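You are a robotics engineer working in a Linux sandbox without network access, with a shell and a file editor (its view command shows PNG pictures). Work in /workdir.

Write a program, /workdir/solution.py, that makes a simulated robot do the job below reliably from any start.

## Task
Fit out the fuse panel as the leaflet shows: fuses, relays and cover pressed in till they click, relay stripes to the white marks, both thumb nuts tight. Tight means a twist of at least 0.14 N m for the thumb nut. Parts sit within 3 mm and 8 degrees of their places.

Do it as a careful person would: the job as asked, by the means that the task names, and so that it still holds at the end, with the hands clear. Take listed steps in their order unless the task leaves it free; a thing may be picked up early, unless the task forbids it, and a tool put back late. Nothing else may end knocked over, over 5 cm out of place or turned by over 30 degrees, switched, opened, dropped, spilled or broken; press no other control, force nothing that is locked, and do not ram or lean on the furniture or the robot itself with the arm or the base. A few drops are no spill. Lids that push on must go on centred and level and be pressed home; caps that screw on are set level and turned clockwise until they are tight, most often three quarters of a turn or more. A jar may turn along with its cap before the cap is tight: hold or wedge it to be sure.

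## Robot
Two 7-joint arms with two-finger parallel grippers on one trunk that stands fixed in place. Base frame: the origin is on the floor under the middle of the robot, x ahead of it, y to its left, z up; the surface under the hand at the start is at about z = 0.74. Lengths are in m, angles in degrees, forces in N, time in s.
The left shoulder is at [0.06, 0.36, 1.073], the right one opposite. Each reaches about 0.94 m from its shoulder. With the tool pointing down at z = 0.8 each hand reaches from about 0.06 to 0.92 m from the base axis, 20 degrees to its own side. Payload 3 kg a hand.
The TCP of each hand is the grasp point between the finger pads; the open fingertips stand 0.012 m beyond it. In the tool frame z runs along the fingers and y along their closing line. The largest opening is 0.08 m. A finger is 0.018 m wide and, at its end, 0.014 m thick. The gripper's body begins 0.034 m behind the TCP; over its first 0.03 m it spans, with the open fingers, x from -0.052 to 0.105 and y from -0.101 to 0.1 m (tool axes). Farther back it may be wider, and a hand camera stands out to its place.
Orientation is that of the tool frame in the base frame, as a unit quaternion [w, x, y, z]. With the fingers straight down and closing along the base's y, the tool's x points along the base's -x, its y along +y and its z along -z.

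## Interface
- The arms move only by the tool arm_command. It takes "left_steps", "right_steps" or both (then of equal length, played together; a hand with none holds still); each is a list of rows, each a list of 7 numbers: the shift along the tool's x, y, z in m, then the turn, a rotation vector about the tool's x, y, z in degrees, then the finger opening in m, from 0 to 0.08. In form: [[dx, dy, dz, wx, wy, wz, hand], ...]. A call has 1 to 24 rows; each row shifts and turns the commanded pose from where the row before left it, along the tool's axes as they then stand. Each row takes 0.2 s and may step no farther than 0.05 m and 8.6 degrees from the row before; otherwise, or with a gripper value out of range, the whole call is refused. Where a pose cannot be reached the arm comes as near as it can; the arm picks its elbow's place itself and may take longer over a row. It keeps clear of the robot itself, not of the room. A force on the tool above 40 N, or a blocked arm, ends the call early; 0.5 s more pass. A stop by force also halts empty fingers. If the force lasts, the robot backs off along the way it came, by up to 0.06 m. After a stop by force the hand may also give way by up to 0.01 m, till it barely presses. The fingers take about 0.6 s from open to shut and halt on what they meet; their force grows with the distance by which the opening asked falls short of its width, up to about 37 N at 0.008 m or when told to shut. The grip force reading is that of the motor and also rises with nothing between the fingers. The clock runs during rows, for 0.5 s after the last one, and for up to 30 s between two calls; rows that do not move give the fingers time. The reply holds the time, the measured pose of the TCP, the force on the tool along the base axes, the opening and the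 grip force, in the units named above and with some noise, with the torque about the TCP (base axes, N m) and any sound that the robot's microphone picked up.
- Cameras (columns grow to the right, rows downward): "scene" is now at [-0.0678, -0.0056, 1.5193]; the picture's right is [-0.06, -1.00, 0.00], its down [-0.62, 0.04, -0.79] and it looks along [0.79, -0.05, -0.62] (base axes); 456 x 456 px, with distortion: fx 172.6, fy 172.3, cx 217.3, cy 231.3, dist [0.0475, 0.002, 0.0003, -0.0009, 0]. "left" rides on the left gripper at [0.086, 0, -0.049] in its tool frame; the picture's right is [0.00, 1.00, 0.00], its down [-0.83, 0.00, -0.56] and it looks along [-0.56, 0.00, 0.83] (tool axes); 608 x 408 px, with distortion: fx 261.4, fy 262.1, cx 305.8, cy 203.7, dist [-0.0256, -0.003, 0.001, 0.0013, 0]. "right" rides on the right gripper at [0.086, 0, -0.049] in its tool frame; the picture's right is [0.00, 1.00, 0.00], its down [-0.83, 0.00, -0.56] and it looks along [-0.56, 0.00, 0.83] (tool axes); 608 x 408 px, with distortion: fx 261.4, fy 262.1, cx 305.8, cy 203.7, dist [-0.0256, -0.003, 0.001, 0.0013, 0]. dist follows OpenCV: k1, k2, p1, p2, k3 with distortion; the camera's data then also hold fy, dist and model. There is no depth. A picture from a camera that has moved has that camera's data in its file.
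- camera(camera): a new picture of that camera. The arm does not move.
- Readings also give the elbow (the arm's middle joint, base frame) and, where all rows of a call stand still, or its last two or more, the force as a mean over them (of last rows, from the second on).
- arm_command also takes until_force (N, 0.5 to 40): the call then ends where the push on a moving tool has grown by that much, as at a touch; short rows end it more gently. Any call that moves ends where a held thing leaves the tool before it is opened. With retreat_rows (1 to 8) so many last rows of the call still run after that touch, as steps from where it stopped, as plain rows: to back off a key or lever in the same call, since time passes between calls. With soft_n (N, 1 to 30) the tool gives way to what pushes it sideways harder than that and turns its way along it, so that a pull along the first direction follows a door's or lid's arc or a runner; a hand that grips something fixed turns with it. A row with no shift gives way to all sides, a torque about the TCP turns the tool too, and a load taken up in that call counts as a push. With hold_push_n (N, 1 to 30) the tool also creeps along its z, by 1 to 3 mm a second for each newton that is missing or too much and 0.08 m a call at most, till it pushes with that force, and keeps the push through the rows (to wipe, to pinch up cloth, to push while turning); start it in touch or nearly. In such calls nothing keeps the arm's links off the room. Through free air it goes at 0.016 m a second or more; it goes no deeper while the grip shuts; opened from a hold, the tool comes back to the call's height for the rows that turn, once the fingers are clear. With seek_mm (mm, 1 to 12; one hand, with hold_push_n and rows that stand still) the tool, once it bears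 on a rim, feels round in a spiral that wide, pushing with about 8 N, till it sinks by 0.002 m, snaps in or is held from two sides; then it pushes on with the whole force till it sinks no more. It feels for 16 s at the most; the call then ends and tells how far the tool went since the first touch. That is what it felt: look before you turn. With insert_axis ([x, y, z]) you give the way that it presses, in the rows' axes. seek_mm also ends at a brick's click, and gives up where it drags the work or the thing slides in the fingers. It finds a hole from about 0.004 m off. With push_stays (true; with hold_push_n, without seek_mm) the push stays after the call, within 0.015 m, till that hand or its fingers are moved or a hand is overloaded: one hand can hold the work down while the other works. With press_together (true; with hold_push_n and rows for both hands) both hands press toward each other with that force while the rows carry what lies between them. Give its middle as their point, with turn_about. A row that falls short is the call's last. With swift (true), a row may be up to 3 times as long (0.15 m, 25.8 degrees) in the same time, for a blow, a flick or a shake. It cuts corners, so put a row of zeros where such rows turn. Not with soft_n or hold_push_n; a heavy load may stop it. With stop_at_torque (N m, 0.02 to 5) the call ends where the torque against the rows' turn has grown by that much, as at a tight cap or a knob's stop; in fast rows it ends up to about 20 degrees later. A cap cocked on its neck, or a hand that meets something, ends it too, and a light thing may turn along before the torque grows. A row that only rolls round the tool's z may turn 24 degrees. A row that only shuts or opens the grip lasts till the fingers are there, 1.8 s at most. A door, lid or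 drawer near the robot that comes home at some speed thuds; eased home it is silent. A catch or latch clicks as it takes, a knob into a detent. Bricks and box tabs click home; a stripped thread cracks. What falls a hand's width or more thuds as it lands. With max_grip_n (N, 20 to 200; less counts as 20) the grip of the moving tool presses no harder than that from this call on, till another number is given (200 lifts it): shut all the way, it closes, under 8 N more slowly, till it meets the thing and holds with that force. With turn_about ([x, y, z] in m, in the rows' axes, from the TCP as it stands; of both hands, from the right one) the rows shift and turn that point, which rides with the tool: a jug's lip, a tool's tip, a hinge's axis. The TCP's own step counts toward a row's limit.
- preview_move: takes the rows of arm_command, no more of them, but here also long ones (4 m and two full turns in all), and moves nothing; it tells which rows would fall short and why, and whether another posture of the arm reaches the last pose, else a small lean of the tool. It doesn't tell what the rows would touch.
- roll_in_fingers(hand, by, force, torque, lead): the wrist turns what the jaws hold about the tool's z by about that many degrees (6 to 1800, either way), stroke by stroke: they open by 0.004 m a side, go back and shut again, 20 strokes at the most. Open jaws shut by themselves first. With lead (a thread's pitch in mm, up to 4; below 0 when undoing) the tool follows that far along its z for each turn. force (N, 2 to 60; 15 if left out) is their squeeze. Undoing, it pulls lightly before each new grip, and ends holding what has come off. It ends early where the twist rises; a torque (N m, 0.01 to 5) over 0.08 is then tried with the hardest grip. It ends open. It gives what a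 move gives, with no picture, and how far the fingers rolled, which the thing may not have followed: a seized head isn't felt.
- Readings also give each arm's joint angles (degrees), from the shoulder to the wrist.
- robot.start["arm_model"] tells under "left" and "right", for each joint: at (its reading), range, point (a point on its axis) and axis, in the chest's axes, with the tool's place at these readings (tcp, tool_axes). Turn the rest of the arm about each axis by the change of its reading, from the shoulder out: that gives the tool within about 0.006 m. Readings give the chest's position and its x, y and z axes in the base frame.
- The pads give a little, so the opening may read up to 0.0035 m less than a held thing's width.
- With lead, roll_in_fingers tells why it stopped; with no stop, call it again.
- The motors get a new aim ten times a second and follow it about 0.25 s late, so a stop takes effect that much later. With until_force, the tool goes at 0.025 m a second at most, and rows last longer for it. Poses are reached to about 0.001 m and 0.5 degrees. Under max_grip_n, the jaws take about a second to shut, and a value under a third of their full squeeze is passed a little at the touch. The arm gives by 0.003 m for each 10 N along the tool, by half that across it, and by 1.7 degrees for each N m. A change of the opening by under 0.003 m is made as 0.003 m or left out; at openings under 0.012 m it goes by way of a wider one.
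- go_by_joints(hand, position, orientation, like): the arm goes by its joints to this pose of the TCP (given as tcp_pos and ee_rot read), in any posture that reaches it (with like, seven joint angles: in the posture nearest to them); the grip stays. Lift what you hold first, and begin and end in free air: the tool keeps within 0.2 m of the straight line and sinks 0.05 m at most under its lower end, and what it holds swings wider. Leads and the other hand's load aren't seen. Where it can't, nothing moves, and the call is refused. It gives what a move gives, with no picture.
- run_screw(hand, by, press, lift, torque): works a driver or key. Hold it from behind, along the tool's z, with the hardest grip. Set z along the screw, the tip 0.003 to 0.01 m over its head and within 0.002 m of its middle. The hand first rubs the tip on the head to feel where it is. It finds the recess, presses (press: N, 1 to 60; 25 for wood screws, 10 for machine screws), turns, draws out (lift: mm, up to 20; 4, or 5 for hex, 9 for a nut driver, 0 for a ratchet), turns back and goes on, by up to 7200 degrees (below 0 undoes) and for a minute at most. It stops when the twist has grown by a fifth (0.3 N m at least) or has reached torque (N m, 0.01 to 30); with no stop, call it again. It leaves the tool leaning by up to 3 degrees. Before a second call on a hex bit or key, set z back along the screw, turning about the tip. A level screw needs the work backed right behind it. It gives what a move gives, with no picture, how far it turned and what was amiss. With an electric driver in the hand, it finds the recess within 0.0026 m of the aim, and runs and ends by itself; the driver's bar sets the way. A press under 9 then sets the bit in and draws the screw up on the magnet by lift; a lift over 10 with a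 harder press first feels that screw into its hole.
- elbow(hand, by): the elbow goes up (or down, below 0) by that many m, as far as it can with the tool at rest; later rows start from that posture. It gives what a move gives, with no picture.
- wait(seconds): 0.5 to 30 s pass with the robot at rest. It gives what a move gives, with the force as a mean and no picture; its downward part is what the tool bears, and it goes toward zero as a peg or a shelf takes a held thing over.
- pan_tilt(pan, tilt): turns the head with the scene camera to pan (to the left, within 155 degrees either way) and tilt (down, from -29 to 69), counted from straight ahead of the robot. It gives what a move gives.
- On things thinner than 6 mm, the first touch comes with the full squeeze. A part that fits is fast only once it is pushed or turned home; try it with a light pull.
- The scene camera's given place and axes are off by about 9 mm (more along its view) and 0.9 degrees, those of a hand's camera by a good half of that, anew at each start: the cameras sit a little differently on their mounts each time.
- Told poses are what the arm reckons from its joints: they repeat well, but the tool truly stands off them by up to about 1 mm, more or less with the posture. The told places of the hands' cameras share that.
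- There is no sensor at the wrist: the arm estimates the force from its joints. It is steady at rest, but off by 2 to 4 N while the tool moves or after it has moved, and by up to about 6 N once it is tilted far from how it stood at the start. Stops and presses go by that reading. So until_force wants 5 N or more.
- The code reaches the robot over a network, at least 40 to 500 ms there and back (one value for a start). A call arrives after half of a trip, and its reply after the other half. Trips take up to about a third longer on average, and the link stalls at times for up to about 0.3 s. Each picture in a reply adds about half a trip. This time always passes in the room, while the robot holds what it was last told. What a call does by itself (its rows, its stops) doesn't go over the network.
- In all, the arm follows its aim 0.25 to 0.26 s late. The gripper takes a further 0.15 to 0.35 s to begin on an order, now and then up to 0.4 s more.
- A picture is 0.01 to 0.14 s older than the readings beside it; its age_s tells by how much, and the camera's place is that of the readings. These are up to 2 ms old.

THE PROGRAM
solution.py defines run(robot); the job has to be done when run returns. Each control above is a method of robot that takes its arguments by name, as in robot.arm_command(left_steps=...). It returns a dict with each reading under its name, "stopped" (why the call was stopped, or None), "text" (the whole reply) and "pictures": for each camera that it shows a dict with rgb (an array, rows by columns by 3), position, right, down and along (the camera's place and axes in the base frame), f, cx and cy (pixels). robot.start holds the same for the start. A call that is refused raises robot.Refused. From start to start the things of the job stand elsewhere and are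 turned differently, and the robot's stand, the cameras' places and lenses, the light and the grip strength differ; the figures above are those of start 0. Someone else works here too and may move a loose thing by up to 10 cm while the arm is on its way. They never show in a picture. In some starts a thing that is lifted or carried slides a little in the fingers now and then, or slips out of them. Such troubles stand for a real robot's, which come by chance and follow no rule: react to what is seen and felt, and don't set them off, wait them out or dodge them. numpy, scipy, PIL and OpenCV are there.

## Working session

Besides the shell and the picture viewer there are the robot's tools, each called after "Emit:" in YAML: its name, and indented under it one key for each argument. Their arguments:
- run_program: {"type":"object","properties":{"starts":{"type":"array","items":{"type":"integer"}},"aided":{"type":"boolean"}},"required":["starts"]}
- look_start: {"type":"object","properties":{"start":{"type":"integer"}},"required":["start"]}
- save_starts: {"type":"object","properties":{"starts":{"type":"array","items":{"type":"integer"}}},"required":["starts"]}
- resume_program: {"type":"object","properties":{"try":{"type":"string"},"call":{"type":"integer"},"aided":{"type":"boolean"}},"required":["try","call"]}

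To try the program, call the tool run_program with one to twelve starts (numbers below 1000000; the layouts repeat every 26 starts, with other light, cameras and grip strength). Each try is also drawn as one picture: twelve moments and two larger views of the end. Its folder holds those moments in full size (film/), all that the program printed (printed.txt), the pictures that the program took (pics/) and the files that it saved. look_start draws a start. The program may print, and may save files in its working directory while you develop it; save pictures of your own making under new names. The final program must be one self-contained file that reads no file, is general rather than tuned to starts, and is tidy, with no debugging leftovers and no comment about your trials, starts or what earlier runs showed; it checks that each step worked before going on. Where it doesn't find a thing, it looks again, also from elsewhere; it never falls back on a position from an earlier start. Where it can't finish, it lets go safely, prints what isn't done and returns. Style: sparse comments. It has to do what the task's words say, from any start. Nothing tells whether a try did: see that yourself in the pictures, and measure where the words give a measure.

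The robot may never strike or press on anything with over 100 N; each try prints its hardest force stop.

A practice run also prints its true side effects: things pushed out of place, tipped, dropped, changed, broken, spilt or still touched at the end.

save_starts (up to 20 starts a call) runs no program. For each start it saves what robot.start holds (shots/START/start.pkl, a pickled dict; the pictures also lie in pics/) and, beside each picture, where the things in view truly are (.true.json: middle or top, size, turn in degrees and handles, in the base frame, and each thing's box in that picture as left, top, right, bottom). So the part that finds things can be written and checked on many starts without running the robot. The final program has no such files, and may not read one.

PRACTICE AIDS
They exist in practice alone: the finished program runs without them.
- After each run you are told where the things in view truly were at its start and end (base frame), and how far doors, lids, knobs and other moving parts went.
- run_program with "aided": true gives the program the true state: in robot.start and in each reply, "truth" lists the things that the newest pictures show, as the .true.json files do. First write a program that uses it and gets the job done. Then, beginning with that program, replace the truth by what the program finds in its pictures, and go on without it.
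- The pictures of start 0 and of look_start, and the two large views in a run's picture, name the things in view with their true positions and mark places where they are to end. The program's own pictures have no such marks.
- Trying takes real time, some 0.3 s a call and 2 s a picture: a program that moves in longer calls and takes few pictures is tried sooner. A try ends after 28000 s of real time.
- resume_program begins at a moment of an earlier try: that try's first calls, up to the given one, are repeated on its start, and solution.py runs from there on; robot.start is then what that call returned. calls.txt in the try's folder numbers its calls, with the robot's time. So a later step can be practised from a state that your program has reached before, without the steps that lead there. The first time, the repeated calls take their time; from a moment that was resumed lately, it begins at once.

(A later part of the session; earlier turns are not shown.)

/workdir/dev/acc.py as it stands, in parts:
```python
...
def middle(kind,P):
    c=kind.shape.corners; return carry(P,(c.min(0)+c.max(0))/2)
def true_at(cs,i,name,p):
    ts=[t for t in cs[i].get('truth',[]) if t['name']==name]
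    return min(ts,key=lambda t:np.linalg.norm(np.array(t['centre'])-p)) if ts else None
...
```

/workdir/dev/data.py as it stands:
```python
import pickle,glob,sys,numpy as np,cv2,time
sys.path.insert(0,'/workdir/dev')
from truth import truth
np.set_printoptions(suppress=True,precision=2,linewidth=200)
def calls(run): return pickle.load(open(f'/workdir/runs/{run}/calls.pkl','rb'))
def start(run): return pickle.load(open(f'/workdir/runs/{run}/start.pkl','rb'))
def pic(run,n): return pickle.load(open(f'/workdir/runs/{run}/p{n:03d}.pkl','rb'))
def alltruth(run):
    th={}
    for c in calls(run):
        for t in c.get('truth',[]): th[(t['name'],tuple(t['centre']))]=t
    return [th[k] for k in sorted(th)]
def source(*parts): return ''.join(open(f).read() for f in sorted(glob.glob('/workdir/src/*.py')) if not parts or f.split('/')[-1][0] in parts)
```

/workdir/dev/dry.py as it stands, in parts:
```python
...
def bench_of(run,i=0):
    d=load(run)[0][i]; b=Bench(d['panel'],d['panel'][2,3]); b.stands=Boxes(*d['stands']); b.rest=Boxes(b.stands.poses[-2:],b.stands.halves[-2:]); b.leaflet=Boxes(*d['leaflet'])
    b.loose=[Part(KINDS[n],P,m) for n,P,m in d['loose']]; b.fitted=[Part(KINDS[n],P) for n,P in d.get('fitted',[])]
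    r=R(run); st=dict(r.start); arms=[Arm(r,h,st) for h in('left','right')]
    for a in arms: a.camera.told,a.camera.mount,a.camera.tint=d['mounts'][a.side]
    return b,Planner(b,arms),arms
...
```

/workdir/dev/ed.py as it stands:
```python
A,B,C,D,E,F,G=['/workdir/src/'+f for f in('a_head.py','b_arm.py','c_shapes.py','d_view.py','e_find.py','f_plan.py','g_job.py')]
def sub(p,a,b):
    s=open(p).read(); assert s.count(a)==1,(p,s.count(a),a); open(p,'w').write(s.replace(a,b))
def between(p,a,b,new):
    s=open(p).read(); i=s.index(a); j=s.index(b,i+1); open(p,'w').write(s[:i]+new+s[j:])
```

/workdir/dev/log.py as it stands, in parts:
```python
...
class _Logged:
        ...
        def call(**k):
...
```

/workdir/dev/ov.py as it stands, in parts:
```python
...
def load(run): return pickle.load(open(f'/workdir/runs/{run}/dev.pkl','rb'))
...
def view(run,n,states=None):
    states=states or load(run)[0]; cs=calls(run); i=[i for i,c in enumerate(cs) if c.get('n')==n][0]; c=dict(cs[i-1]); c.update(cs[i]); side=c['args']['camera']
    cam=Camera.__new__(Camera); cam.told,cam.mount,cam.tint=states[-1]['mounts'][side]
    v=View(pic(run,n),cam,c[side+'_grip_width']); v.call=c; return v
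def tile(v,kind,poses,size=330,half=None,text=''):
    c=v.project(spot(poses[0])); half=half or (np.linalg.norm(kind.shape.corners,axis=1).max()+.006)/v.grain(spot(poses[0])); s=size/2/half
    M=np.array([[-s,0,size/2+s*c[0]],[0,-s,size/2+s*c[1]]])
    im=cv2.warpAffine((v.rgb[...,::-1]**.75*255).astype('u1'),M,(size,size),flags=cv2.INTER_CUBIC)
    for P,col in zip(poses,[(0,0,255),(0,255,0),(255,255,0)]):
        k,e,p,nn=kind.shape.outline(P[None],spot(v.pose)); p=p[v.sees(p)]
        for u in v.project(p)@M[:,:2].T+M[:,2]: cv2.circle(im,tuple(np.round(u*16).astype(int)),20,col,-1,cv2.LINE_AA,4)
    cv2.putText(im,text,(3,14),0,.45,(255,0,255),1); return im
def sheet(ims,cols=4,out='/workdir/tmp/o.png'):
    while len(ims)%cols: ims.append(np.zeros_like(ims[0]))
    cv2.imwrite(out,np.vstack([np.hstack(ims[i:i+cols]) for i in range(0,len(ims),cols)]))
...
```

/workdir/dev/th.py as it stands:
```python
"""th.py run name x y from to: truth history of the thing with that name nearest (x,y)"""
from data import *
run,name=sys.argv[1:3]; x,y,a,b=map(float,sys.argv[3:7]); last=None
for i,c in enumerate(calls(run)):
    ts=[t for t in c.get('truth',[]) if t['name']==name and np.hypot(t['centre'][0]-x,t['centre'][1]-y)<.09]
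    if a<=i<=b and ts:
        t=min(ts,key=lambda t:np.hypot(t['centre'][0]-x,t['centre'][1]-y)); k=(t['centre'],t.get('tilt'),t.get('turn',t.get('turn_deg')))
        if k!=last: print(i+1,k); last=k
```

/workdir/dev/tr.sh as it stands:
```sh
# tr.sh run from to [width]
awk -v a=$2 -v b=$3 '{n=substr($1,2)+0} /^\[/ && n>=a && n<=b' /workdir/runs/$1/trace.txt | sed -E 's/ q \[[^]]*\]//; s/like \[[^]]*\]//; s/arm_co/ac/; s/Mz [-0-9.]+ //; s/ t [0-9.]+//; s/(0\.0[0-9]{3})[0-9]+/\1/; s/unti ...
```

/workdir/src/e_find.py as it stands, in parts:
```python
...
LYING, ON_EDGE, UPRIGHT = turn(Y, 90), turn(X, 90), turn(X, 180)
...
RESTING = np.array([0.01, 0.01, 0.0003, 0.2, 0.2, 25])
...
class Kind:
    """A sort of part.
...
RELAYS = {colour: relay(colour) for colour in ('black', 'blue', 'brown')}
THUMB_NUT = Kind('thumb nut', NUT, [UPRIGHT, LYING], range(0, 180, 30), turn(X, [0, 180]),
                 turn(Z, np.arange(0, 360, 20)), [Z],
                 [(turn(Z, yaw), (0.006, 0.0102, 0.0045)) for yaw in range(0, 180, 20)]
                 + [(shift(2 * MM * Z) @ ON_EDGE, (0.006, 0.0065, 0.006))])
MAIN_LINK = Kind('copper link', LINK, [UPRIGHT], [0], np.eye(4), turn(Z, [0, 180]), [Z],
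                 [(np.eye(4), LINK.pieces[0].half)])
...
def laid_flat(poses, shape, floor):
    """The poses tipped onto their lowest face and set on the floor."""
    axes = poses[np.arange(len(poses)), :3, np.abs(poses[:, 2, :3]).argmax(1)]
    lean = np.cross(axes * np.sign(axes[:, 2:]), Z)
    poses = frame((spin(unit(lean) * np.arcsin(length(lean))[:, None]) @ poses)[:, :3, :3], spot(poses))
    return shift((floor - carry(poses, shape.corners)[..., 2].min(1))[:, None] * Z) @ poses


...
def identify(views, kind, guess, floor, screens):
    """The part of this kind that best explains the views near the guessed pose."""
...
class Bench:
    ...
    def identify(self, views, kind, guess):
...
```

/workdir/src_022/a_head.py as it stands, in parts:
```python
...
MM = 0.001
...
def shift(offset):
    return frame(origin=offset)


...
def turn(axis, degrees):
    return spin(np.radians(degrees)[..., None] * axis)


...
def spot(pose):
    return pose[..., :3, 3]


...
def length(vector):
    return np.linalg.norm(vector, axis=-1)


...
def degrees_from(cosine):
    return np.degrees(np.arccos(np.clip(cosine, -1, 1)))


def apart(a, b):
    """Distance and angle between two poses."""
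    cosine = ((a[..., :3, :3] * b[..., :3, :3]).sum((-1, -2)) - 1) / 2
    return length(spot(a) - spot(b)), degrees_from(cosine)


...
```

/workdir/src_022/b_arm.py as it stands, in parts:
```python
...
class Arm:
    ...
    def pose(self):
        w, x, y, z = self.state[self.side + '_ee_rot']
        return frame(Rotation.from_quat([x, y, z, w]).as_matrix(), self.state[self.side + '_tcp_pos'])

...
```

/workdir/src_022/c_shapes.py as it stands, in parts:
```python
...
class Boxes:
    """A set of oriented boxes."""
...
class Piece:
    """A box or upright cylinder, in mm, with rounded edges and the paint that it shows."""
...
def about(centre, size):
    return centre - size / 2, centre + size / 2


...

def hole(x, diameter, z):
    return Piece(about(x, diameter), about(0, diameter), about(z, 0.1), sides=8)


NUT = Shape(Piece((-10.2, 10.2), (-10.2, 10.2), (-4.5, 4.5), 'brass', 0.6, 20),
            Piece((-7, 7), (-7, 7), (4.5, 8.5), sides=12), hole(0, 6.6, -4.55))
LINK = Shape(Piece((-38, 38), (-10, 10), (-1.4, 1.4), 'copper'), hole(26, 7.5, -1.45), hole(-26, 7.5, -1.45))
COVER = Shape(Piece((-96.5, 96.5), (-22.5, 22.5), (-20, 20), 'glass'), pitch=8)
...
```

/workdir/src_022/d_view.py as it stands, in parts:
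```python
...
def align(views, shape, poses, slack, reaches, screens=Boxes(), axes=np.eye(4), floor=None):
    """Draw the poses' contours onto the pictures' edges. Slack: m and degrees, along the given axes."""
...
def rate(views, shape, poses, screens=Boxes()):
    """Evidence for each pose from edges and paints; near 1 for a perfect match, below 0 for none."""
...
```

```bash
cd /workdir; sh dev/tr.sh 023_start0 214 300 170 | grep -E '>>|<<|!!|heard'; dev/py dev/th.py 023_start0 "black relay" .708 -.047 210 700; sh dev/tr.sh 023_start6 618 700 190 | grep -E '>>|<<|!!|heard|copper'; dev/py dev/th.py 023_start6 "copper link" .664 -.065 615 700;  sh dev/tr.sh 023_start4 885 920 190 | grep -E '>>|<<|!!|heard|copper'; dev/py dev/th.py 023_start4 "copper link" .664 -.216 885 930
```

```text
[214] << find_held <black relay m1.20 [3.4, 0.2, 17.0] z[0.13, 0.0, 0.99] x[0.99, 0.0, -0.13] w26.1> 0.2500 = <black relay m0.74 [3.5, 0.3, 17.1] z[0.13, 0.0, 0.99] x[0.9
[214] << panel_offset T([630.0, -24.2, 739.2] yaw180 tilt180) = [0.0, 0.0, 0.0]
[215] !! FORCED DROP 1
[218] !! SETBACK in press_in left black relay 3 : it slipped out of the fingers
[218] >> stand_down 
[219] >> fit black relay 3
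[219] >> inspect <black relay m0.00 [707.3, -46.6, 785.2] z[-0.0, -0.0, -1.0] x[0.01, 1.0, -0.0] w0.0>
[226] >> survey 
[286] >> inspect <black relay m0.71 [877.0, 650.3, 760.5] z[0.02, 0.85, 0.53] x[-0.41, -0.47, 0.78] w0.0>
211 ([0.706, -0.047, 0.858], 1, None)
212 ([0.707, -0.046, 0.804], 1, None)
215 ([0.707, -0.046, 0.798], 1, None)
216 ([0.707, -0.047, 0.787], 2, None)
540 ([0.708, -0.047, 0.782], 1, None)
634 ([0.708, -0.047, 0.781], 1, None)
[620] << find_held <copper link m0.00 [0.4, 0.0, 7.4] z[0.0, 0.0, 1.0] x[1.0, 0.0, -0.0] w20.2> 0.2500 = <copper link m1.26 [0.6, 0.1, 7.6] z[-0.0, -0.0, 1.0] x[1.0, -0.0, 0.0] w20.2>
[620] << panel_offset T([629.1, 75.4, 739.2] yaw180 tilt180) = [0.34, 0.4, 0.72]
[621] !! FORCED DROP 2
[624] !! SETBACK in lay_link right main link : it slipped out of the fingers
[624] >> stand_down 
[626] >> fit main link
[626] >> inspect <copper link m0.00 [663.7, -66.3, 796.2] z[-0.0, -0.0, -1.0] x[-1.0, -0.01, 0.0] w0.0>
[633] >> survey 
[693] stock <copper link m1.52 [663.7, -64.7, 777.4] z[0.02, -0.73, -0.68] x[1.0, 0.03, 0.01] w0.0>
[693] >> inspect <copper link m1.52 [663.7, -64.7, 777.4] z[0.02, -0.73, -0.68] x[1.0, 0.03, 0.01] w0.0>
[699] << inspect = <copper link m0.74 [664.6, -66.4, 777.1] z[0.02, -0.85, -0.53] x[1.0, 0.03, -0.0] w0.0>
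[699] !! SETBACK in fit main link : there is no room to grip it
[699] >> stand_down 
[700] >> fit main link
[700] >> inspect <copper link m0.74 [664.6, -66.4, 777.1] z[0.02, -0.85, -0.53] x[1.0, 0.03, -0.0] w0.0>
617 ([0.663, -0.067, 0.872], 1, None)
618 ([0.664, -0.067, 0.798], 0, None)
621 ([0.664, -0.066, 0.786], 1, None)
622 ([0.664, -0.065, 0.778], 48, None)
[888] << find_held <copper link m0.00 [0.3, 0.0, 6.7] z[0.0, 0.0, 1.0] x[1.0, -0.0, -0.0] w20.2> 0.2500 = <copper link m1.15 [-0.3, 0.1, 6.1] z[0.0, 0.0, 1.0] x[1.0, -0.0, -0.0] w20.2>
[888] << panel_offset T([630.1, -74.5, 739.7] yaw180 tilt180) = [0.34, 0.85, 0.79]
[888] !! FORCED DROP 0
[891] !! SETBACK in lay_link right main link : it slipped out of the fingers
[891] >> stand_down 
[892] >> fit main link
[892] >> inspect <copper link m0.00 [664.3, -217.9, 796.7] z[-0.0, -0.0, -1.0] x[-1.0, 0.01, 0.0] w0.0>
[905] << inspect = <copper link m1.39 [664.9, -219.1, 775.0] z[-0.06, 0.16, -0.99] x[-1.0, 0.03, 0.07] w0.0>
[905] >> finish main link
[906] >> prod right main link 8
[910] << prod = -0.0039
[910] !! SETBACK in finish main link : it did not go home
[910] grasp G(s2.1 right T([662.4, -220.4, 786.1] yaw-2 tilt9) open35 <copper link m0.00 [-2.5, -0.4, 11.2] z[0.06, 0.01, 1.0] x[1.0, 0.0, -0.06] w20.7>)
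[910] >> pick <copper link m1.39 [664.9, -219.1, 775.0] z[-0.06, 0.16, -0.99] x[-1.0, 0.03, 0.07] w0.0> G(s2.1 right T([662.4, -220.4, 786.1] yaw-2 tilt9) open35 <copper link m0.00 [-2.5, -0
[914] << follow <copper link m1.39 [664.9, -219.1, 775.0] z[-0.06, 0.16, -0.99] x[-1.0, 0.03, 0.07] w0.0> = None
[914] !! SETBACK in pick <copper link m1.39 [664.9, -219.1, 775.0] z[-0.06, 0.16, -0.99] x[-1.0, 0.03, 0.07] w0.0> G(s2.1 right T([662.4, -220.4, 786.1] yaw-2 tilt9) open35 <copper link m0.0
[914] >> stand_down 
[915] >> fit main link
[915] >> inspect <copper link m1.39 [664.9, -219.1, 775.0] z[-0.06, 0.16, -0.99] x[-1.0, 0.03, 0.07] w0.0>
886 ([0.666, -0.219, 0.798], 0, None)
887 ([0.665, -0.219, 0.798], 0, None)
889 ([0.665, -0.221, 0.778], 50, None)
909 ([0.669, -0.265, 0.752], 21, None)
```

```bash
cd /workdir; sh dev/tr.sh 023_start4 598 617 150 | grep -vE 'picture|panel_off'; dev/py dev/th.py 023_start4 "orange fuse" .63 -.042 595 620;  sh dev/tr.sh 023_start4 1000 1976 150 | grep -E '!!|>> (fit|survey|lay_down|screw_d|finish|drag)|<< inspect|<< prod' | cut -c1-135 | head -70
```

```text
[598] << find_held <orange fuse m0.00 [-0.1, 0.0, 14.3] z[0.0, -0.0, 1.0] x[-1.0, 0.0, 0.0] w28.3> 0.2500 = <orange fuse m0.50 [3.0, 0.2, 15.5] z[0.05
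[598] << hand_over = left
[598] >> press_in left orange fuse 3
[599] go_by_ l 0 [0.6303, -0.0436, 0.9397] F [0.0, -0.7, -0.9] w 0.0273 
[600] ac l 4 0.0 {'uf': 15} [0.6299, -0.0437, 0.827] F [-1.9, -0.9, 1.5] w 0.0273 
[601] ac l 1 0.0 [0.6299, -0.0437, 0.8268] F [-1.8, -1.0, 1.4] w 0.0273 
[602] << find_held <orange fuse m0.50 [3.0, 0.2, 15.5] z[0.05, 0.0, 1.0] x[-1.0, -0.0, 0.05] w28.3> 0.2500 = <orange fuse m0.61 [3.1, 0.4, 15.6] z[0.0
[603] ac l 1 0.0 [0.6301, -0.044, 0.821] F [-3.2, 0.2, 2.5] w 0.0273 
[604] ac l 2 0.0 [0.6301, -0.0441, 0.8138] F [-1.3, -1.3, 0.1] w 0.0273 
[605] ac l 6 0.0 {'uf': 7} [0.6302, -0.0446, 0.7999] F [-2.1, -1.4, 2.9] w 0.0273 stopped in row 6 (left hand): FORCE; 's line, as far along as the to
[606] ac l 14 0.0 {'uf': 24} [0.6312, -0.0449, 0.7963] F [-2.2, -1.8, 0.6] w 0.0273 stopped in row 10 (left hand): FORCE; 's line, as far along as the
[607] ac l 1 0.0 [0.6302, -0.0441, 0.7964] F [-1.0, -1.7, 0.3] w 0.0273 
[608] << find_held <orange fuse m0.61 [3.1, 0.4, 15.6] z[0.05, 0.0, 1.0] x[-1.0, -0.0, 0.05] w28.3> 0.1200 = <orange fuse m-0.13 [2.9, 0.4, 15.4] z[0.
[609] ac l 18 0.0 {'uf': 34} [0.6342, -0.0464, 0.7955] F [0.8, -0.3, 1.7] w 0.0273 stopped in row 13 (left hand): FORCE; 's line, as far along as the 
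[610] ac l 1 0.0 [0.6342, -0.0464, 0.7955] F [0.4, -0.1, 2.4] w 0.0273 
[611] << find_held <orange fuse m0.61 [3.1, 0.4, 15.6] z[0.05, 0.0, 1.0] x[-1.0, -0.0, 0.05] w28.3> 0.1200 = <orange fuse m-0.10 [7.2, 0.7, 9.6] z[0.1
[612] ac l 1 0.0373 [0.6335, -0.0464, 0.795] F [-2.1, -0.7, 1.4] w 0.0372 
[613] ac l 4 0.0373 [0.6334, -0.0463, 0.845] F [0.2, -0.8, -2.7] w 0.0372 
[613] >> prod left orange fuse 3 34
[614] ac l 1 0.0 [0.6335, -0.0464, 0.8451] F [0.1, -0.8, -2.4] w 0.0 
[615] ac l 1 0.0 {'uf': 15} [0.6306, -0.0415, 0.8244] F [-0.9, -1.2, -0.9] w 0.0 
[616] ac l 16 0.0 {'uf': 34} [0.6317, -0.0458, 0.82] F [1.1, 0.2, 1.8] w 0.0 stopped in row 10 (left hand): FORCE; 's line, as far along as the tool g
[617] ac l 2 0.0 [0.6316, -0.046, 0.8684] F [0.5, -0.2, -0.5] w 0.0 
[617] << prod = 0.0115
[617] !! SETBACK in press_in left orange fuse 3 : it did not go home
[617] >> stand_down 
599 ([0.63, -0.045, 0.932], 177, None)
600 ([0.63, -0.045, 0.819], 177, None)
603 ([0.63, -0.046, 0.813], 177, None)
604 ([0.63, -0.046, 0.805], 177, None)
605 ([0.63, -0.046, 0.792], 178, None)
606 ([0.631, -0.046, 0.791], 180, None)
607 ([0.63, -0.046, 0.791], 179, None)
609 ([0.634, -0.048, 0.791], 180, None)
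612 ([0.637, -0.048, 0.791], 180, None)
616 ([0.638, -0.048, 0.791], 180, None)
[1013] << prod = -0.0011
[1013] >> fit thumb nut 1
[1020] << inspect = <thumb nut m1.14 [813.1, -310.9, 748.1] z[0.0, 0.0, -1.0] x[-0.49, 0.87, 0.0] w0.0>
[1036] !! FORCED DROP 1
[1039] !! SETBACK in screw_on right thumb nut 1 : it slipped out of the fingers
[1040] >> fit thumb nut 1
[1047] >> survey 
[1113] << inspect = <thumb nut m1.18 [639.3, -216.6, 785.8] z[0.03, 0.05, -1.0] x[-0.23, 0.97, 0.04] w0.0>
[1113] >> finish thumb nut 1
[1118] << prod = 0.0051
[1119] >> screw_down right thumb nut 1 [638.23, -216.73, 787.69]
[1209] << prod = -0.0009
[1209] >> fit thumb nut 2
[1216] << inspect = <thumb nut m1.09 [461.6, 59.4, 748.2] z[-0.0, -0.0, -1.0] x[1.0, -0.07, -0.0] w0.0>
[1232] !! FORCED DROP 2
[1235] !! SETBACK in screw_on right thumb nut 2 : it slipped out of the fingers
[1237] >> fit thumb nut 2
[1244] >> survey 
[1304] << inspect = <thumb nut m0.49 [692.0, -216.5, 788.8] z[-0.5, -0.17, -0.85] x[0.86, -0.19, -0.47] w0.0>
[1332] !! SETBACK in screw_on right thumb nut 2 : it sits badly in the fingers
[1332] >> lay_down right
[1339] >> fit thumb nut 2
[1346] >> survey 
[1394] << inspect = <thumb nut m0.82 [443.6, -1.2, 749.8] z[0.99, -0.11, -0.0] x[-0.0, -0.0, -1.0] w0.0>
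[1405] >> lay_down left
[1410] >> fit thumb nut 2
[1417] << inspect = <thumb nut m0.67 [454.0, 13.3, 748.3] z[-0.0, -0.0, -1.0] x[-0.69, 0.72, -0.0] w0.0>
[1547] !! SETBACK in screw_on right thumb nut 2 : it did not go onto its seat
[1547] >> lay_down right
[1554] >> fit thumb nut 2
[1561] << inspect = <thumb nut m0.47 [451.5, 1.0, 748.3] z[-0.0, -0.0, -1.0] x[0.97, 0.26, -0.0] w0.0>
[1574] !! SETBACK in pick <thumb nut m0.47 [451.5, 1.0, 748.3] z[-0.0, -0.0, -1.0] x[0.97, 0.26, -0.0] w0.0> G(s3.4 right T([451.5, 1.0
[1575] >> fit thumb nut 2
[1582] << inspect = <thumb nut m0.63 [451.5, 1.0, 748.3] z[0.0, 0.0, -1.0] x[1.0, -0.06, 0.0] w0.0>
[1595] !! SETBACK in pick <thumb nut m0.63 [451.5, 1.0, 748.3] z[0.0, 0.0, -1.0] x[1.0, -0.06, 0.0] w0.0> G(s3.4 right T([451.5, 1.0, 7
[1596] >> fit thumb nut 2
[1603] << inspect = <thumb nut m0.64 [451.5, 0.6, 748.3] z[0.0, 0.0, -1.0] x[-0.01, 1.0, 0.0] w0.0>
[1733] !! SETBACK in screw_on right thumb nut 2 : it did not go onto its seat
[1733] >> lay_down right
[1740] >> fit thumb nut 2
[1747] << inspect = <thumb nut m0.96 [453.3, -11.0, 748.1] z[-0.0, 0.0, -1.0] x[-0.84, 0.55, 0.0] w0.0>
[1760] !! SETBACK in pick <thumb nut m0.96 [453.3, -11.0, 748.1] z[-0.0, 0.0, -1.0] x[-0.84, 0.55, 0.0] w0.0> G(s3.4 right T([453.3, -1
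[1761] >> fit thumb nut 2
[1768] << inspect = <thumb nut m1.18 [453.1, -11.0, 748.1] z[0.0, 0.0, -1.0] x[0.48, 0.88, 0.0] w0.0>
[1789] >> screw_down right thumb nut 2 [690.07, -216.66, 786.49]
[1909] << prod = -0.0011
[1909] >> fit fuse cover
[1917] << inspect = <fuse cover m1.04 [759.0, 203.1, 760.0] z[-0.0, -0.0, -1.0] x[0.14, 0.99, -0.0] w0.0>
[1932] !! FORCED DROP 0
[1935] !! SETBACK in press_in left fuse cover : it slipped out of the fingers
[1936] >> fit fuse cover
[1949] << inspect = <fuse cover m1.47 [630.6, -74.7, 781.1] z[-0.0, 0.0, -1.0] x[0.0, 1.0, 0.0] w0.0>
[1949] >> finish fuse cover
[1955] << prod = -0.0015
```

```bash
cd /workdir; dev/py dev/th.py 023_start4 "thumb nut" .46 0 1330 1790 | tr '\n' ' ' | cut -c1-1500; echo; sh dev/tr.sh 023_start4 1418 1447 150 | grep -vE 'picture|panel_off|go_by'; sh dev/tr.sh 023_start4 1562 1574 250 | grep -vE 'picture|panel_off|go_by' | sed 's/G(.*)//'; sh dev/tr.sh 023_start4 561 598 190 | grep -E '<<|grasp'; cd dev; grep -n picture ../runs/023_start4/trace.txt | awk '{n=substr($1,index($1,"[")+1)+0} (n>=1410&&n<=1440)||(n>=565&&n<=603){printf "%s:%s ",n,$3}'
```

```text
1334 ([0.458, -0.002, 0.801], 23, None) 1335 ([0.458, -0.002, 0.763], 23, None) 1336 ([0.456, -0.002, 0.755], 5, None) 1337 ([0.446, -0.001, 0.75], 90, None) 1403 ([0.446, -0.002, 0.75], 90, None) 1404 ([0.446, -0.002, 0.764], 90, None) 1405 ([0.44, -0.001, 0.803], 90, None) 1406 ([0.465, 0.002, 0.8], 31, None) 1407 ([0.463, 0.002, 0.762], 31, None) 1408 ([0.464, 0.002, 0.758], 30, None) 1409 ([0.455, 0.011, 0.75], 90, None) 1426 ([0.455, 0.011, 0.764], 90, None) 1427 ([0.455, 0.011, 0.804], 90, None) 1549 ([0.46, -0.003, 0.8], 86, None) 1550 ([0.461, -0.003, 0.763], 86, None) 1551 ([0.461, -0.003, 0.759], 86, None) 1552 ([0.452, -0.001, 0.75], 90, None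) 1611 ([0.453, -0.001, 0.75], 90, None) 1612 ([0.453, -0.001, 0.764], 90, None) 1613 ([0.452, -0.001, 0.804], 89, None) 1735 ([0.46, -0.003, 0.8], 86, None) 1736 ([0.459, -0.002, 0.762], 86, None) 1737 ([0.46, -0.002, 0.759], 87, None) 1738 ([0.453, -0.011, 0.746], 0, None) 1776 ([0.453, -0.011, 0.747], 0, None) 1777 ([0.453, -0.011, 0.76], 0, None) 1778 ([0.453, -0.011, 0.8], 0, None) 

[1419] ac r 1 0.0344 [0.4542, 0.013, 0.7998] F [1.6, 1.1, 0.5] w 0.0341 
[1420] ac r 1 0.0344 [0.4542, 0.013, 0.7998] F [1.6, 1.1, 0.5] w 0.0341 
[1421] << follow <thumb nut m0.67 [454.0, 13.3, 748.3] z[-0.0, -0.0, -1.0] x[-0.69, 0.72, -0.0] w0.0> = <thumb nut m0.62 [453.9, 13.8, 748.3] z[0.0, 0
[1422] ac r 1 0.0344 {'uf': 15} [0.4537, 0.0142, 0.7803] F [-0.3, 0.3, 0.5] w 0.0341 
[1423] ac r 7 0.0344 {'uf': 8} [0.4539, 0.0137, 0.7546] F [0.4, 1.4, 1.3] w 0.0341 
[1424] ac r 1 0.0344 [0.4538, 0.0135, 0.7544] F [0.4, 1.4, 1.6] w 0.0341 
[1425] ac r 1 0.0 {'max_grip_n': 200} [0.4539, 0.0135, 0.7545] F [0.5, 1.6, 1.5] w 0.0203 
[1426] ac r 4 0.0 {'uf': 25} [0.4537, 0.0136, 0.7686] F [1.6, 1.6, -1.7] w 0.0203 
[1427] ac r 2 0.0 [0.4535, 0.0135, 0.8083] F [0.5, 0.9, 0.4] w 0.0203 
[1427] << pick = right
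[1427] >> screw_on right thumb nut 2
[1429] ac r 3 0.0 {'uf': 15} [0.6902, -0.2174, 0.8095] F [1.3, 1.8, 1.6] w 0.0203 
[1430] ac r 1 0.0 [0.6901, -0.2174, 0.8096] F [1.3, 1.8, 1.3] w 0.0203 
[1431] << find_held <thumb nut m0.00 [-0.3, 0.0, 6.1] z[0.0, 0.0, 1.0] x[-0.77, 0.64, 0.0] w21.3> 0.2500 = <thumb nut m0.13 [-0.3, 0.1, 6.1] z[-0.0, 0
[1432] ac r 1 0.0 [0.6903, -0.2173, 0.804] F [-0.4, 1.3, -0.2] w 0.0203 
[1433] ac r 1 0.0 [0.6903, -0.2162, 0.799] F [2.1, 0.3, -1.2] w 0.0203 
[1434] ac r 5 0.0 {'uf': 7} [0.6913, -0.2164, 0.7939] F [0.8, 1.1, -0.9] w 0.0203 stopped in row 4 (right hand): FORCE; 's line, as far along as the t
[1435] ac r 23 0.0 {'hold_push_n': 5, 'turn_about': [np.float64(-0.0002), np.float64(6.625769867391051e-05), 0]} [0.6912, -0.2167, 0.7938] F [0.1, -0.
[1436] ac r 5 0.0 {'uf': 7} [0.6906, -0.2165, 0.8008] F [2.2, 1.3, -0.5] w 0.0203 
[1437] ac r 6 0.0 {'uf': 25} [0.6903, -0.2166, 0.8205] F [0.0, 0.5, -1.1] w 0.0203 
[1438] ac r 2 0.0 [0.6896, -0.2165, 0.879] F [0.4, 0.4, -0.6] w 0.0203 
[1440] ac r 3 0.0 {'uf': 15} [0.6909, -0.2167, 0.8101] F [2.4, 1.3, -0.3] w 0.0203 
[1441] ac r 1 0.0 [0.6909, -0.2167, 0.8101] F [1.4, 1.8, -0.9] w 0.0203 
[1442] << find_held <thumb nut m0.13 [-0.3, 0.1, 6.1] z[-0.0, 0.0, 1.0] x[-0.77, 0.64, -0.0] w21.3> 0.2500 = <thumb nut m0.11 [-0.3, 0.1, 6.1] z[-0.0,
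[1443] ac r 1 0.0 [0.6916, -0.2161, 0.8041] F [0.7, 1.4, -0.8] w 0.0203 
[1444] ac r 1 0.0 [0.6917, -0.2171, 0.798] F [-0.2, 1.3, -1.2] w 0.0203 
[1445] ac r 5 0.0 {'uf': 7} [0.6919, -0.2169, 0.7938] F [-0.9, 1.8, -0.4] w 0.0203 stopped in row 4 (right hand): FORCE; 's line, as far along as the 
[1446] ac r 23 0.0 {'hold_push_n': 5, 'turn_about': [np.float64(-0.0003), np.float64(0.00011290147826753527), 0]} [0.692, -0.2168, 0.7938] F [0.4, 1.1
[1447] ac r 5 0.0 {'uf': 7} [0.691, -0.2169, 0.7998] F [1.0, 0.9, -0.3] w 0.0203 
[1563] ac r 1 0.0344 [0.4514, 0.0008, 0.7997] F [2.2, 0.6, -0.3] w 0.0348 
[1564] ac r 1 0.0344 [0.4514, 0.0008, 0.7997] F [2.2, 0.6, -0.2] w 0.0348 
[1565] << follow <thumb nut m0.47 [451.5, 1.0, 748.3] z[-0.0, -0.0, -1.0] x[0.97, 0.26, -0.0] w0.0> = <thumb nut m0.54 [451.3, 1.4, 748.3] z[-0.0, 0.0, -1.0] x[0.97, 0.26, -0.0] w0.0>
[1566] ac r 1 0.0344 {'uf': 15} [0.4515, 0.001, 0.7793] F [1.9, 0.6, 0.1] w 0.0348 
[1567] ac r 7 0.0344 {'uf': 8} [0.4518, 0.0027, 0.7612] F [0.0, 0.2, 1.5] w 0.0348 stopped in row 7 (right hand): FORCE; 's line, as far along as the tool got
[1568] ac r 1 0.0344 [0.4488, -0.0, 0.7656] F [-0.1, 1.6, -0.6] w 0.0348 
[1569] ac r 3 0.0344 {'uf': 8} [0.4492, 0.0012, 0.7609] F [3.0, 1.2, 0.0] w 0.0348 stopped in row 3 (right hand): FORCE; 's line, as far along as the tool got
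[1570] ac r 1 0.0344 [0.4516, -0.0005, 0.7659] F [2.6, 0.9, -1.1] w 0.0348 
[1571] ac r 3 0.0344 {'uf': 8} [0.4518, -0.0005, 0.7609] F [1.4, 1.9, 2.0] w 0.0348 stopped in row 3 (right hand): FORCE; 's line, as far along as the tool got
[1572] ac r 1 0.0344 [0.4499, 0.0031, 0.7661] F [1.6, 0.9, -0.6] w 0.0348 
[1573] ac r 3 0.0344 {'uf': 8} [0.4516, 0.0041, 0.7613] F [0.0, 1.9, 0.9] w 0.0348 stopped in row 3 (right hand): FORCE; 's line, as far along as the tool got
[1574] ac r 2 0.0344 [0.4506, 0.0012, 0.7992] F [1.3, 0.5, 0.5] w 0.0348 
[1574] !! SETBACK in pick <thumb nut m0.47 [451.5, 1.0, 748.3] z[-0.0, -0.0, -1.0] x[0.97, 0.26, -0.0] w0.0>  : the f
[1574] >> stand_down 
[575] << inspect = <orange fuse m1.03 [629.7, -39.4, 794.8] z[-0.05, 0.12, 0.99] x[0.01, 0.99, -0.12] w0.0>
[575] grasp G(s1.5 right T([629.1, -36.9, 808.2] yaw90 tilt3) open42 <orange fuse m0.00 [2.5, 0.0, 13.4] z[-0.12, -0.0, -0.99] x[-0.99, 0.0, 0.12] w28.0>)
[579] << follow <orange fuse m1.03 [629.7, -39.4, 794.8] z[-0.05, 0.12, 0.99] x[0.01, 0.99, -0.12] w0.0> = <orange fuse m0.75 [630.1, -40.6, 794.7] z[-0.04, 0.11, 0.99] x[0.0, 0.99, -0.11] w
[585] << pick = right
[588] << find_held <orange fuse m0.00 [3.0, 0.0, 13.8] z[-0.12, -0.0, -0.99] x[-0.99, 0.0, 0.12] w29.1> 0.2500 = <orange fuse m0.56 [3.0, 0.0, 13.5] z[-0.12, 0.0, -0.99] x[-0.99, 0.0, 0.12] 
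[598] << find_held <orange fuse m0.00 [-0.1, 0.0, 14.3] z[0.0, -0.0, 1.0] x[-1.0, 0.0, 0.0] w28.3> 0.2500 = <orange fuse m0.50 [3.0, 0.2, 15.5] z[0.05, 0.0, 1.0] x[-1.0, -0.0, 0.05] w28.3>
[598] << hand_over = left
566:97 569:98 572:99 575:100 579:101 588:102 598:103 602:104 1414:239 1417:240 1421:241 1431:242 
```

```bash
cd /workdir/dev; cat > /tmp/t.py <<'E'
from dry import *
run='023_start4'; cs=calls(run); S,V=load(run); ims=[]
b,pl,arms=bench_of(run,len(S)-3); k=THUMB_NUT
for c0 in (1388,1410,1554,1575):
    ns=[c['n'] for c in cs[c0:c0+9] if 'n' in c][:2]; vs=[view(run,n,S) for n in ns]
    name,n,cp,op,kn,P,m,prior=[v for v in V if v[1]==ns[0]][0]
    t=true_at(cs,c0+7,'thumb nut',spot(P)); sc=Boxes()
    poses=shift(np.array(t['centre']))@turn(Z,np.arange(0,360,20))@LYING
    poses=align(vs,k.shape,laid_flat(poses,k.shape,b.table),RESTING,np.array([4,3,2,1.5,1])*MM,sc,floor=b.table); r=rate(vs,k.shape,poses,sc)/k.usual
    print(ns,round(m,2),t['centre'],t['tilt'],r.max().round(2),spot(poses[r.argmax()])*1e3, rate(vs,k.body,poses[r.argmax()][None]),rate(vs,k.body,P[None]))
    ims+=[tile(v,k,[P,poses[r.argmax()]],text=str(v.call['n'])) for v in vs]
sheet(ims,4)
E
./py /tmp/t.py
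```

```text
[236, 237] 0.82 [0.446, -0.001, 0.75] 90 0.61 [443.56  -1.21 749.81] [0.4] [0.4]
[239, 240] 0.67 [0.455, 0.011, 0.75] 90 0.5 [454.46  11.78 749.85] [0.31] [0.49]
[253, 254] 0.47 [0.452, -0.001, 0.75] 90 0.42 [451.91  -0.45 749.85] [0.16] [0.32]
[256, 257] 0.63 [0.452, -0.001, 0.75] 90 0.39 [452.26   0.91 749.75] [0.15] [0.28]
```

View /workdir/tmp/o.png

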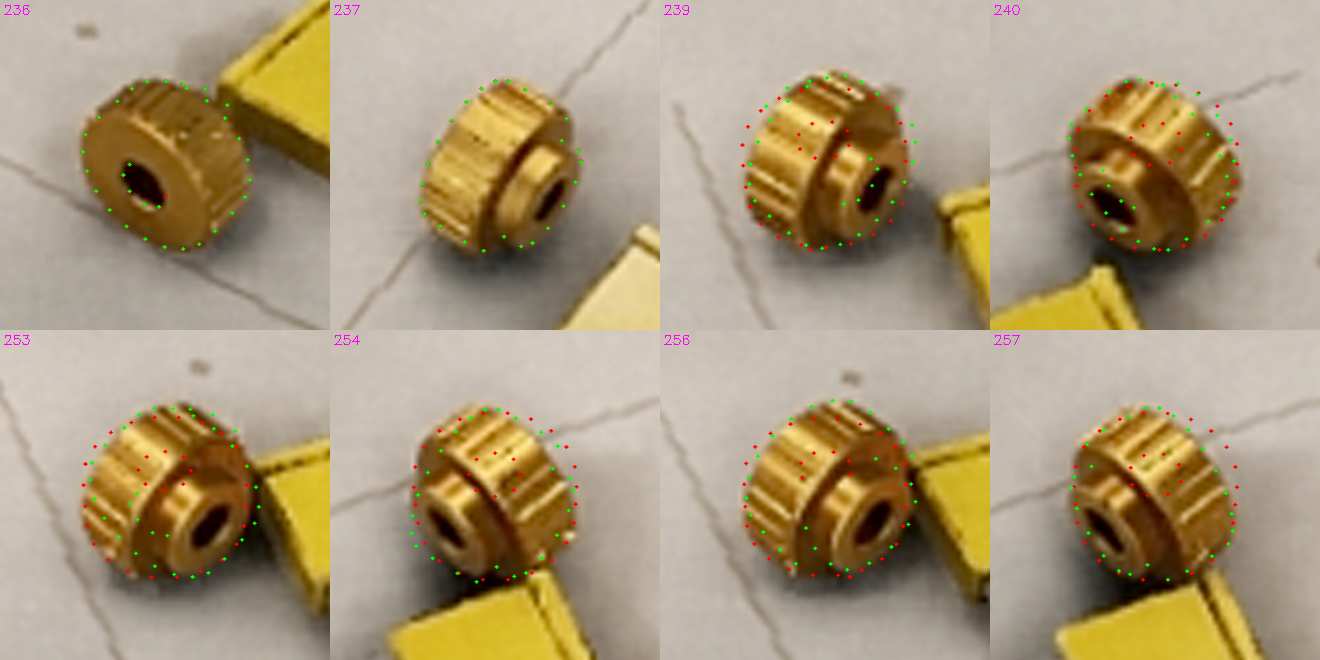

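```bash
cd /workdir/dev; cat > idn.py <<'E'
"""idn.py family runs...: redo the logged close inspections with the current code; errors vs truth"""
from dry import *
import os
fam=sys.argv[1]; out=[]; bad=[]
for run in map(os.path.basename,sys.argv[2:]):
    if not os.path.exists(f'/workdir/runs/{run}/calls.pkl'): continue
    S,V=load(run); cs=calls(run); idx={c['n']:i for i,c in enumerate(cs) if 'n' in c}
    I=[v for v in V if v[0]=='inspect' and KINDS[v[4]].family==fam]
    for a,c in zip(I[::2],I[1::2]):
        k=KINDS[a[4]]; t=true_at(cs,idx[c[1]],a[4],spot(a[5]))
        if not t or length(spot(a[5])-t['centre'])>.02: continue
        b=bench_of(run,max([0]+[i for i,s in enumerate(S) if s['call']<=idx[a[1]]]))[0]
        prior=a[7] if apart(a[7],a[5])[0]<.025 else a[5]
        p=b.identify([view(run,x[1],S) for x in(a,c)],k,prior); e=length(middle(k,p.pose)-t['centre'])*1e3; tl=degrees_from(-p.pose[2,2])
        out.append((e,abs(tl-t['tilt']),p.merit,a[6]))
        if e>3.2 or abs(tl-t['tilt'])>15 or p.merit<.6: bad.append(f"{run[1:3]}/{run[9:]}#{a[1]} e{e:.1f} tilt{tl:.0f}/{t['tilt']} m{p.merit:.2f}({a[6]:.2f})")
o=np.array(out); print(len(o),'median',np.median(o,0),'p10',np.percentile(o[:,2:],10,axis=0)); print('; '.join(bad))
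E
./py idn.py nut ../runs/02[0-3]_start*; cat > /tmp/e.py <<'E'
from ed import *
sub(C,"""def hole(x, diameter, z):
    return Piece(about(x, diameter), about(0, diameter), about(z, 0.1), sides=8)
""","""def hole(x, diameter, z, paint=None):
    return Piece(about(x, diameter), about(0, diameter), about(z, 0.1), paint, sides=8)
""")
sub(C,"""            Piece((-7, 7), (-7, 7), (4.5, 8.5), sides=12), hole(0, 6.6, -4.55))
""","""            Piece((-7, 7), (-7, 7), (4.5, 8.5), sides=12), hole(0, 6.6, -4.55, 'black'), hole(0, 6.6, 8.55, 'black'))
NUT.areas[NUT.face_owner > 1] *= 2
""")
sub(E,"""[UPRIGHT, LYING], range(0, 180, 30), turn(X, [0, 180]),""","""[UPRIGHT, LYING], range(0, 360, 30), turn(X, [0, 180]),""")
sub(E,"""MAIN_LINK = Kind(""","""THUMB_NUT.body = NUT
MAIN_LINK = Kind(""")
E
./py /tmp/e.py; ./py idn.py nut ../runs/02[0-3]_start*
```

```text
45 median [1.06 0.   0.89 0.92] p10 [0.49 0.65]
22/15#134 e0.7 tilt1/0 m0.40(0.50); 23/3#141 e1.3 tilt2/0 m0.52(0.70); 23/4#216 e3.1 tilt32/0 m0.29(0.49); 23/4#239 e4.4 tilt0/90 m0.67(0.67); 23/4#253 e4.2 tilt0/90 m0.47(0.47); 23/4#256 e4.2 tilt0/90 m0.43(0.63); 23/4#259 e4.1 tilt0/90 m0.44(0.64)
45 median [0.93 0.   1.11 0.92] p10 [0.61 0.65]
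22/15#134 e0.6 tilt0/0 m0.57(0.50); 23/4#253 e0.4 tilt90/90 m0.60(0.47); 23/4#256 e0.5 tilt90/90 m0.59(0.63); 23/4#259 e0.3 tilt90/90 m0.49(0.64)
```

```bash
cd /workdir/dev; (./py idn.py fuse ../runs/023_start* > /tmp/a.txt &  ./py idn.py relay ../runs/023_start* ../runs/022_start22 > /tmp/b.txt; wait); cat /tmp/a.txt /tmp/b.txt; cat h2.py
```

```text
49 median [1.21 1.97 1.09 1.28] p10 [0.83 1.04]
23/3#59 e3.0 tilt19/88 m0.78(1.28); 23/4#99 e12.0 tilt174/3 m0.84(1.03); 23/4#127 e12.2 tilt179/1 m0.81(0.99)
47 median [1.3  0.03 1.14 1.17] p10 [0.37 0.55]
23/0#20 e8.3 tilt6/2 m0.38(0.90); 23/0#33 e5.9 tilt97/0 m0.35(1.46); 23/4#23 e9.2 tilt5/1 m0.39(0.60); 23/4#33 e6.8 tilt102/1 m0.49(0.72); 23/4#52 e6.7 tilt9/1 m0.29(0.49); 23/4#55 e6.0 tilt9/1 m0.35(0.55); 22/22#56 e10.5 tilt22/0 m-0.80(0.55); 22/22#59 e3.8 tilt180/0 m-0.80(0.41); 22/22#84 e1.2 tilt180/180 m0.44(0.44)
"""h2.py: steady vs slid candidates of find_held against truth -> tmp/h2.pkl"""
import os; os.environ['OMP_NUM_THREADS']=os.environ['OPENBLAS_NUM_THREADS']='1'
from acc import *
import glob
cv2.setNumThreads(1)
def cands(view,load):
    def fitted(poses, slack, reaches): return align([view], shape, poses, slack, np.array(reaches) * MM, axes=view.tool)
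    shape, expected = load.kind.shape, view.tool @ load.pose
    slid = view.tool @ shift(grid([-5, 0, 5], [0], [-4, 0, 4]) * MM) @ load.pose
    slid = fitted(slid, SLIDING, [3, 2.5, 2, 1.5]); slid = slid[np.argsort(-rate([view], shape, slid))[:2]]
    if load.kind.family == 'relay': slid = (slid[:, None] @ turn(Z, [0, 90, 180, 270])).reshape(-1, 4, 4)
    poses = np.vstack([fitted(expected, STEADY, [2.5, 2, 1.5, 1, 0.7]), fitted(slid, SLIDING, [1.5, 1, 0.7, 0.7])])
    return poses, rate([view], shape, poses) / load.kind.usual
def one(run):
    out=[]; st=load(run)[0]; cs=calls(run)
    for r in records(run):
        if r['name']!='find_held': continue
        c=dict(cs[r['call']-1]); c.update(cs[r['call']]); side=r['side']
        cam=Camera.__new__(Camera); cam.told,cam.mount,cam.tint=st[-1]['mounts'][side]
        v=View(pic(run,r['n']),cam,c[side+'_grip_width']); k=r['kind']; t=r['t']
        poses,m=cands(v,Part(k,r['prior']))
        e=[np.hypot(length(middle(k,P)-t['centre'])*1e3,.3*(degrees_from(-P[2,2])-t['tilt'])) for P in poses]
        d,a=apart(poses,poses[0]); ang=degrees_from(poses[:,:3,2]@poses[0,:3,2])
        out.append(dict(run=run,n=r['n'],kind=k.name,m=m,e=np.array(e),d=d*1e3,ang=ang,seat=abs(v.tool[2,2])>.9))
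    return out
if __name__=='__main__':
    import multiprocessing as mp
    runs=sys.argv[1:] or [os.path.basename(os.path.dirname(f)) for f in sorted(glob.glob('/workdir/runs/0[12]*/calls.pkl')) if os.path.exists(f.replace('calls','dev')) and '015' not in f]
    with mp.Pool(2) as p: R=sum(p.map(one,runs,1),[])
    pickle.dump(R,open('/workdir/tmp/h2.pkl','wb')); print(len(R))
```

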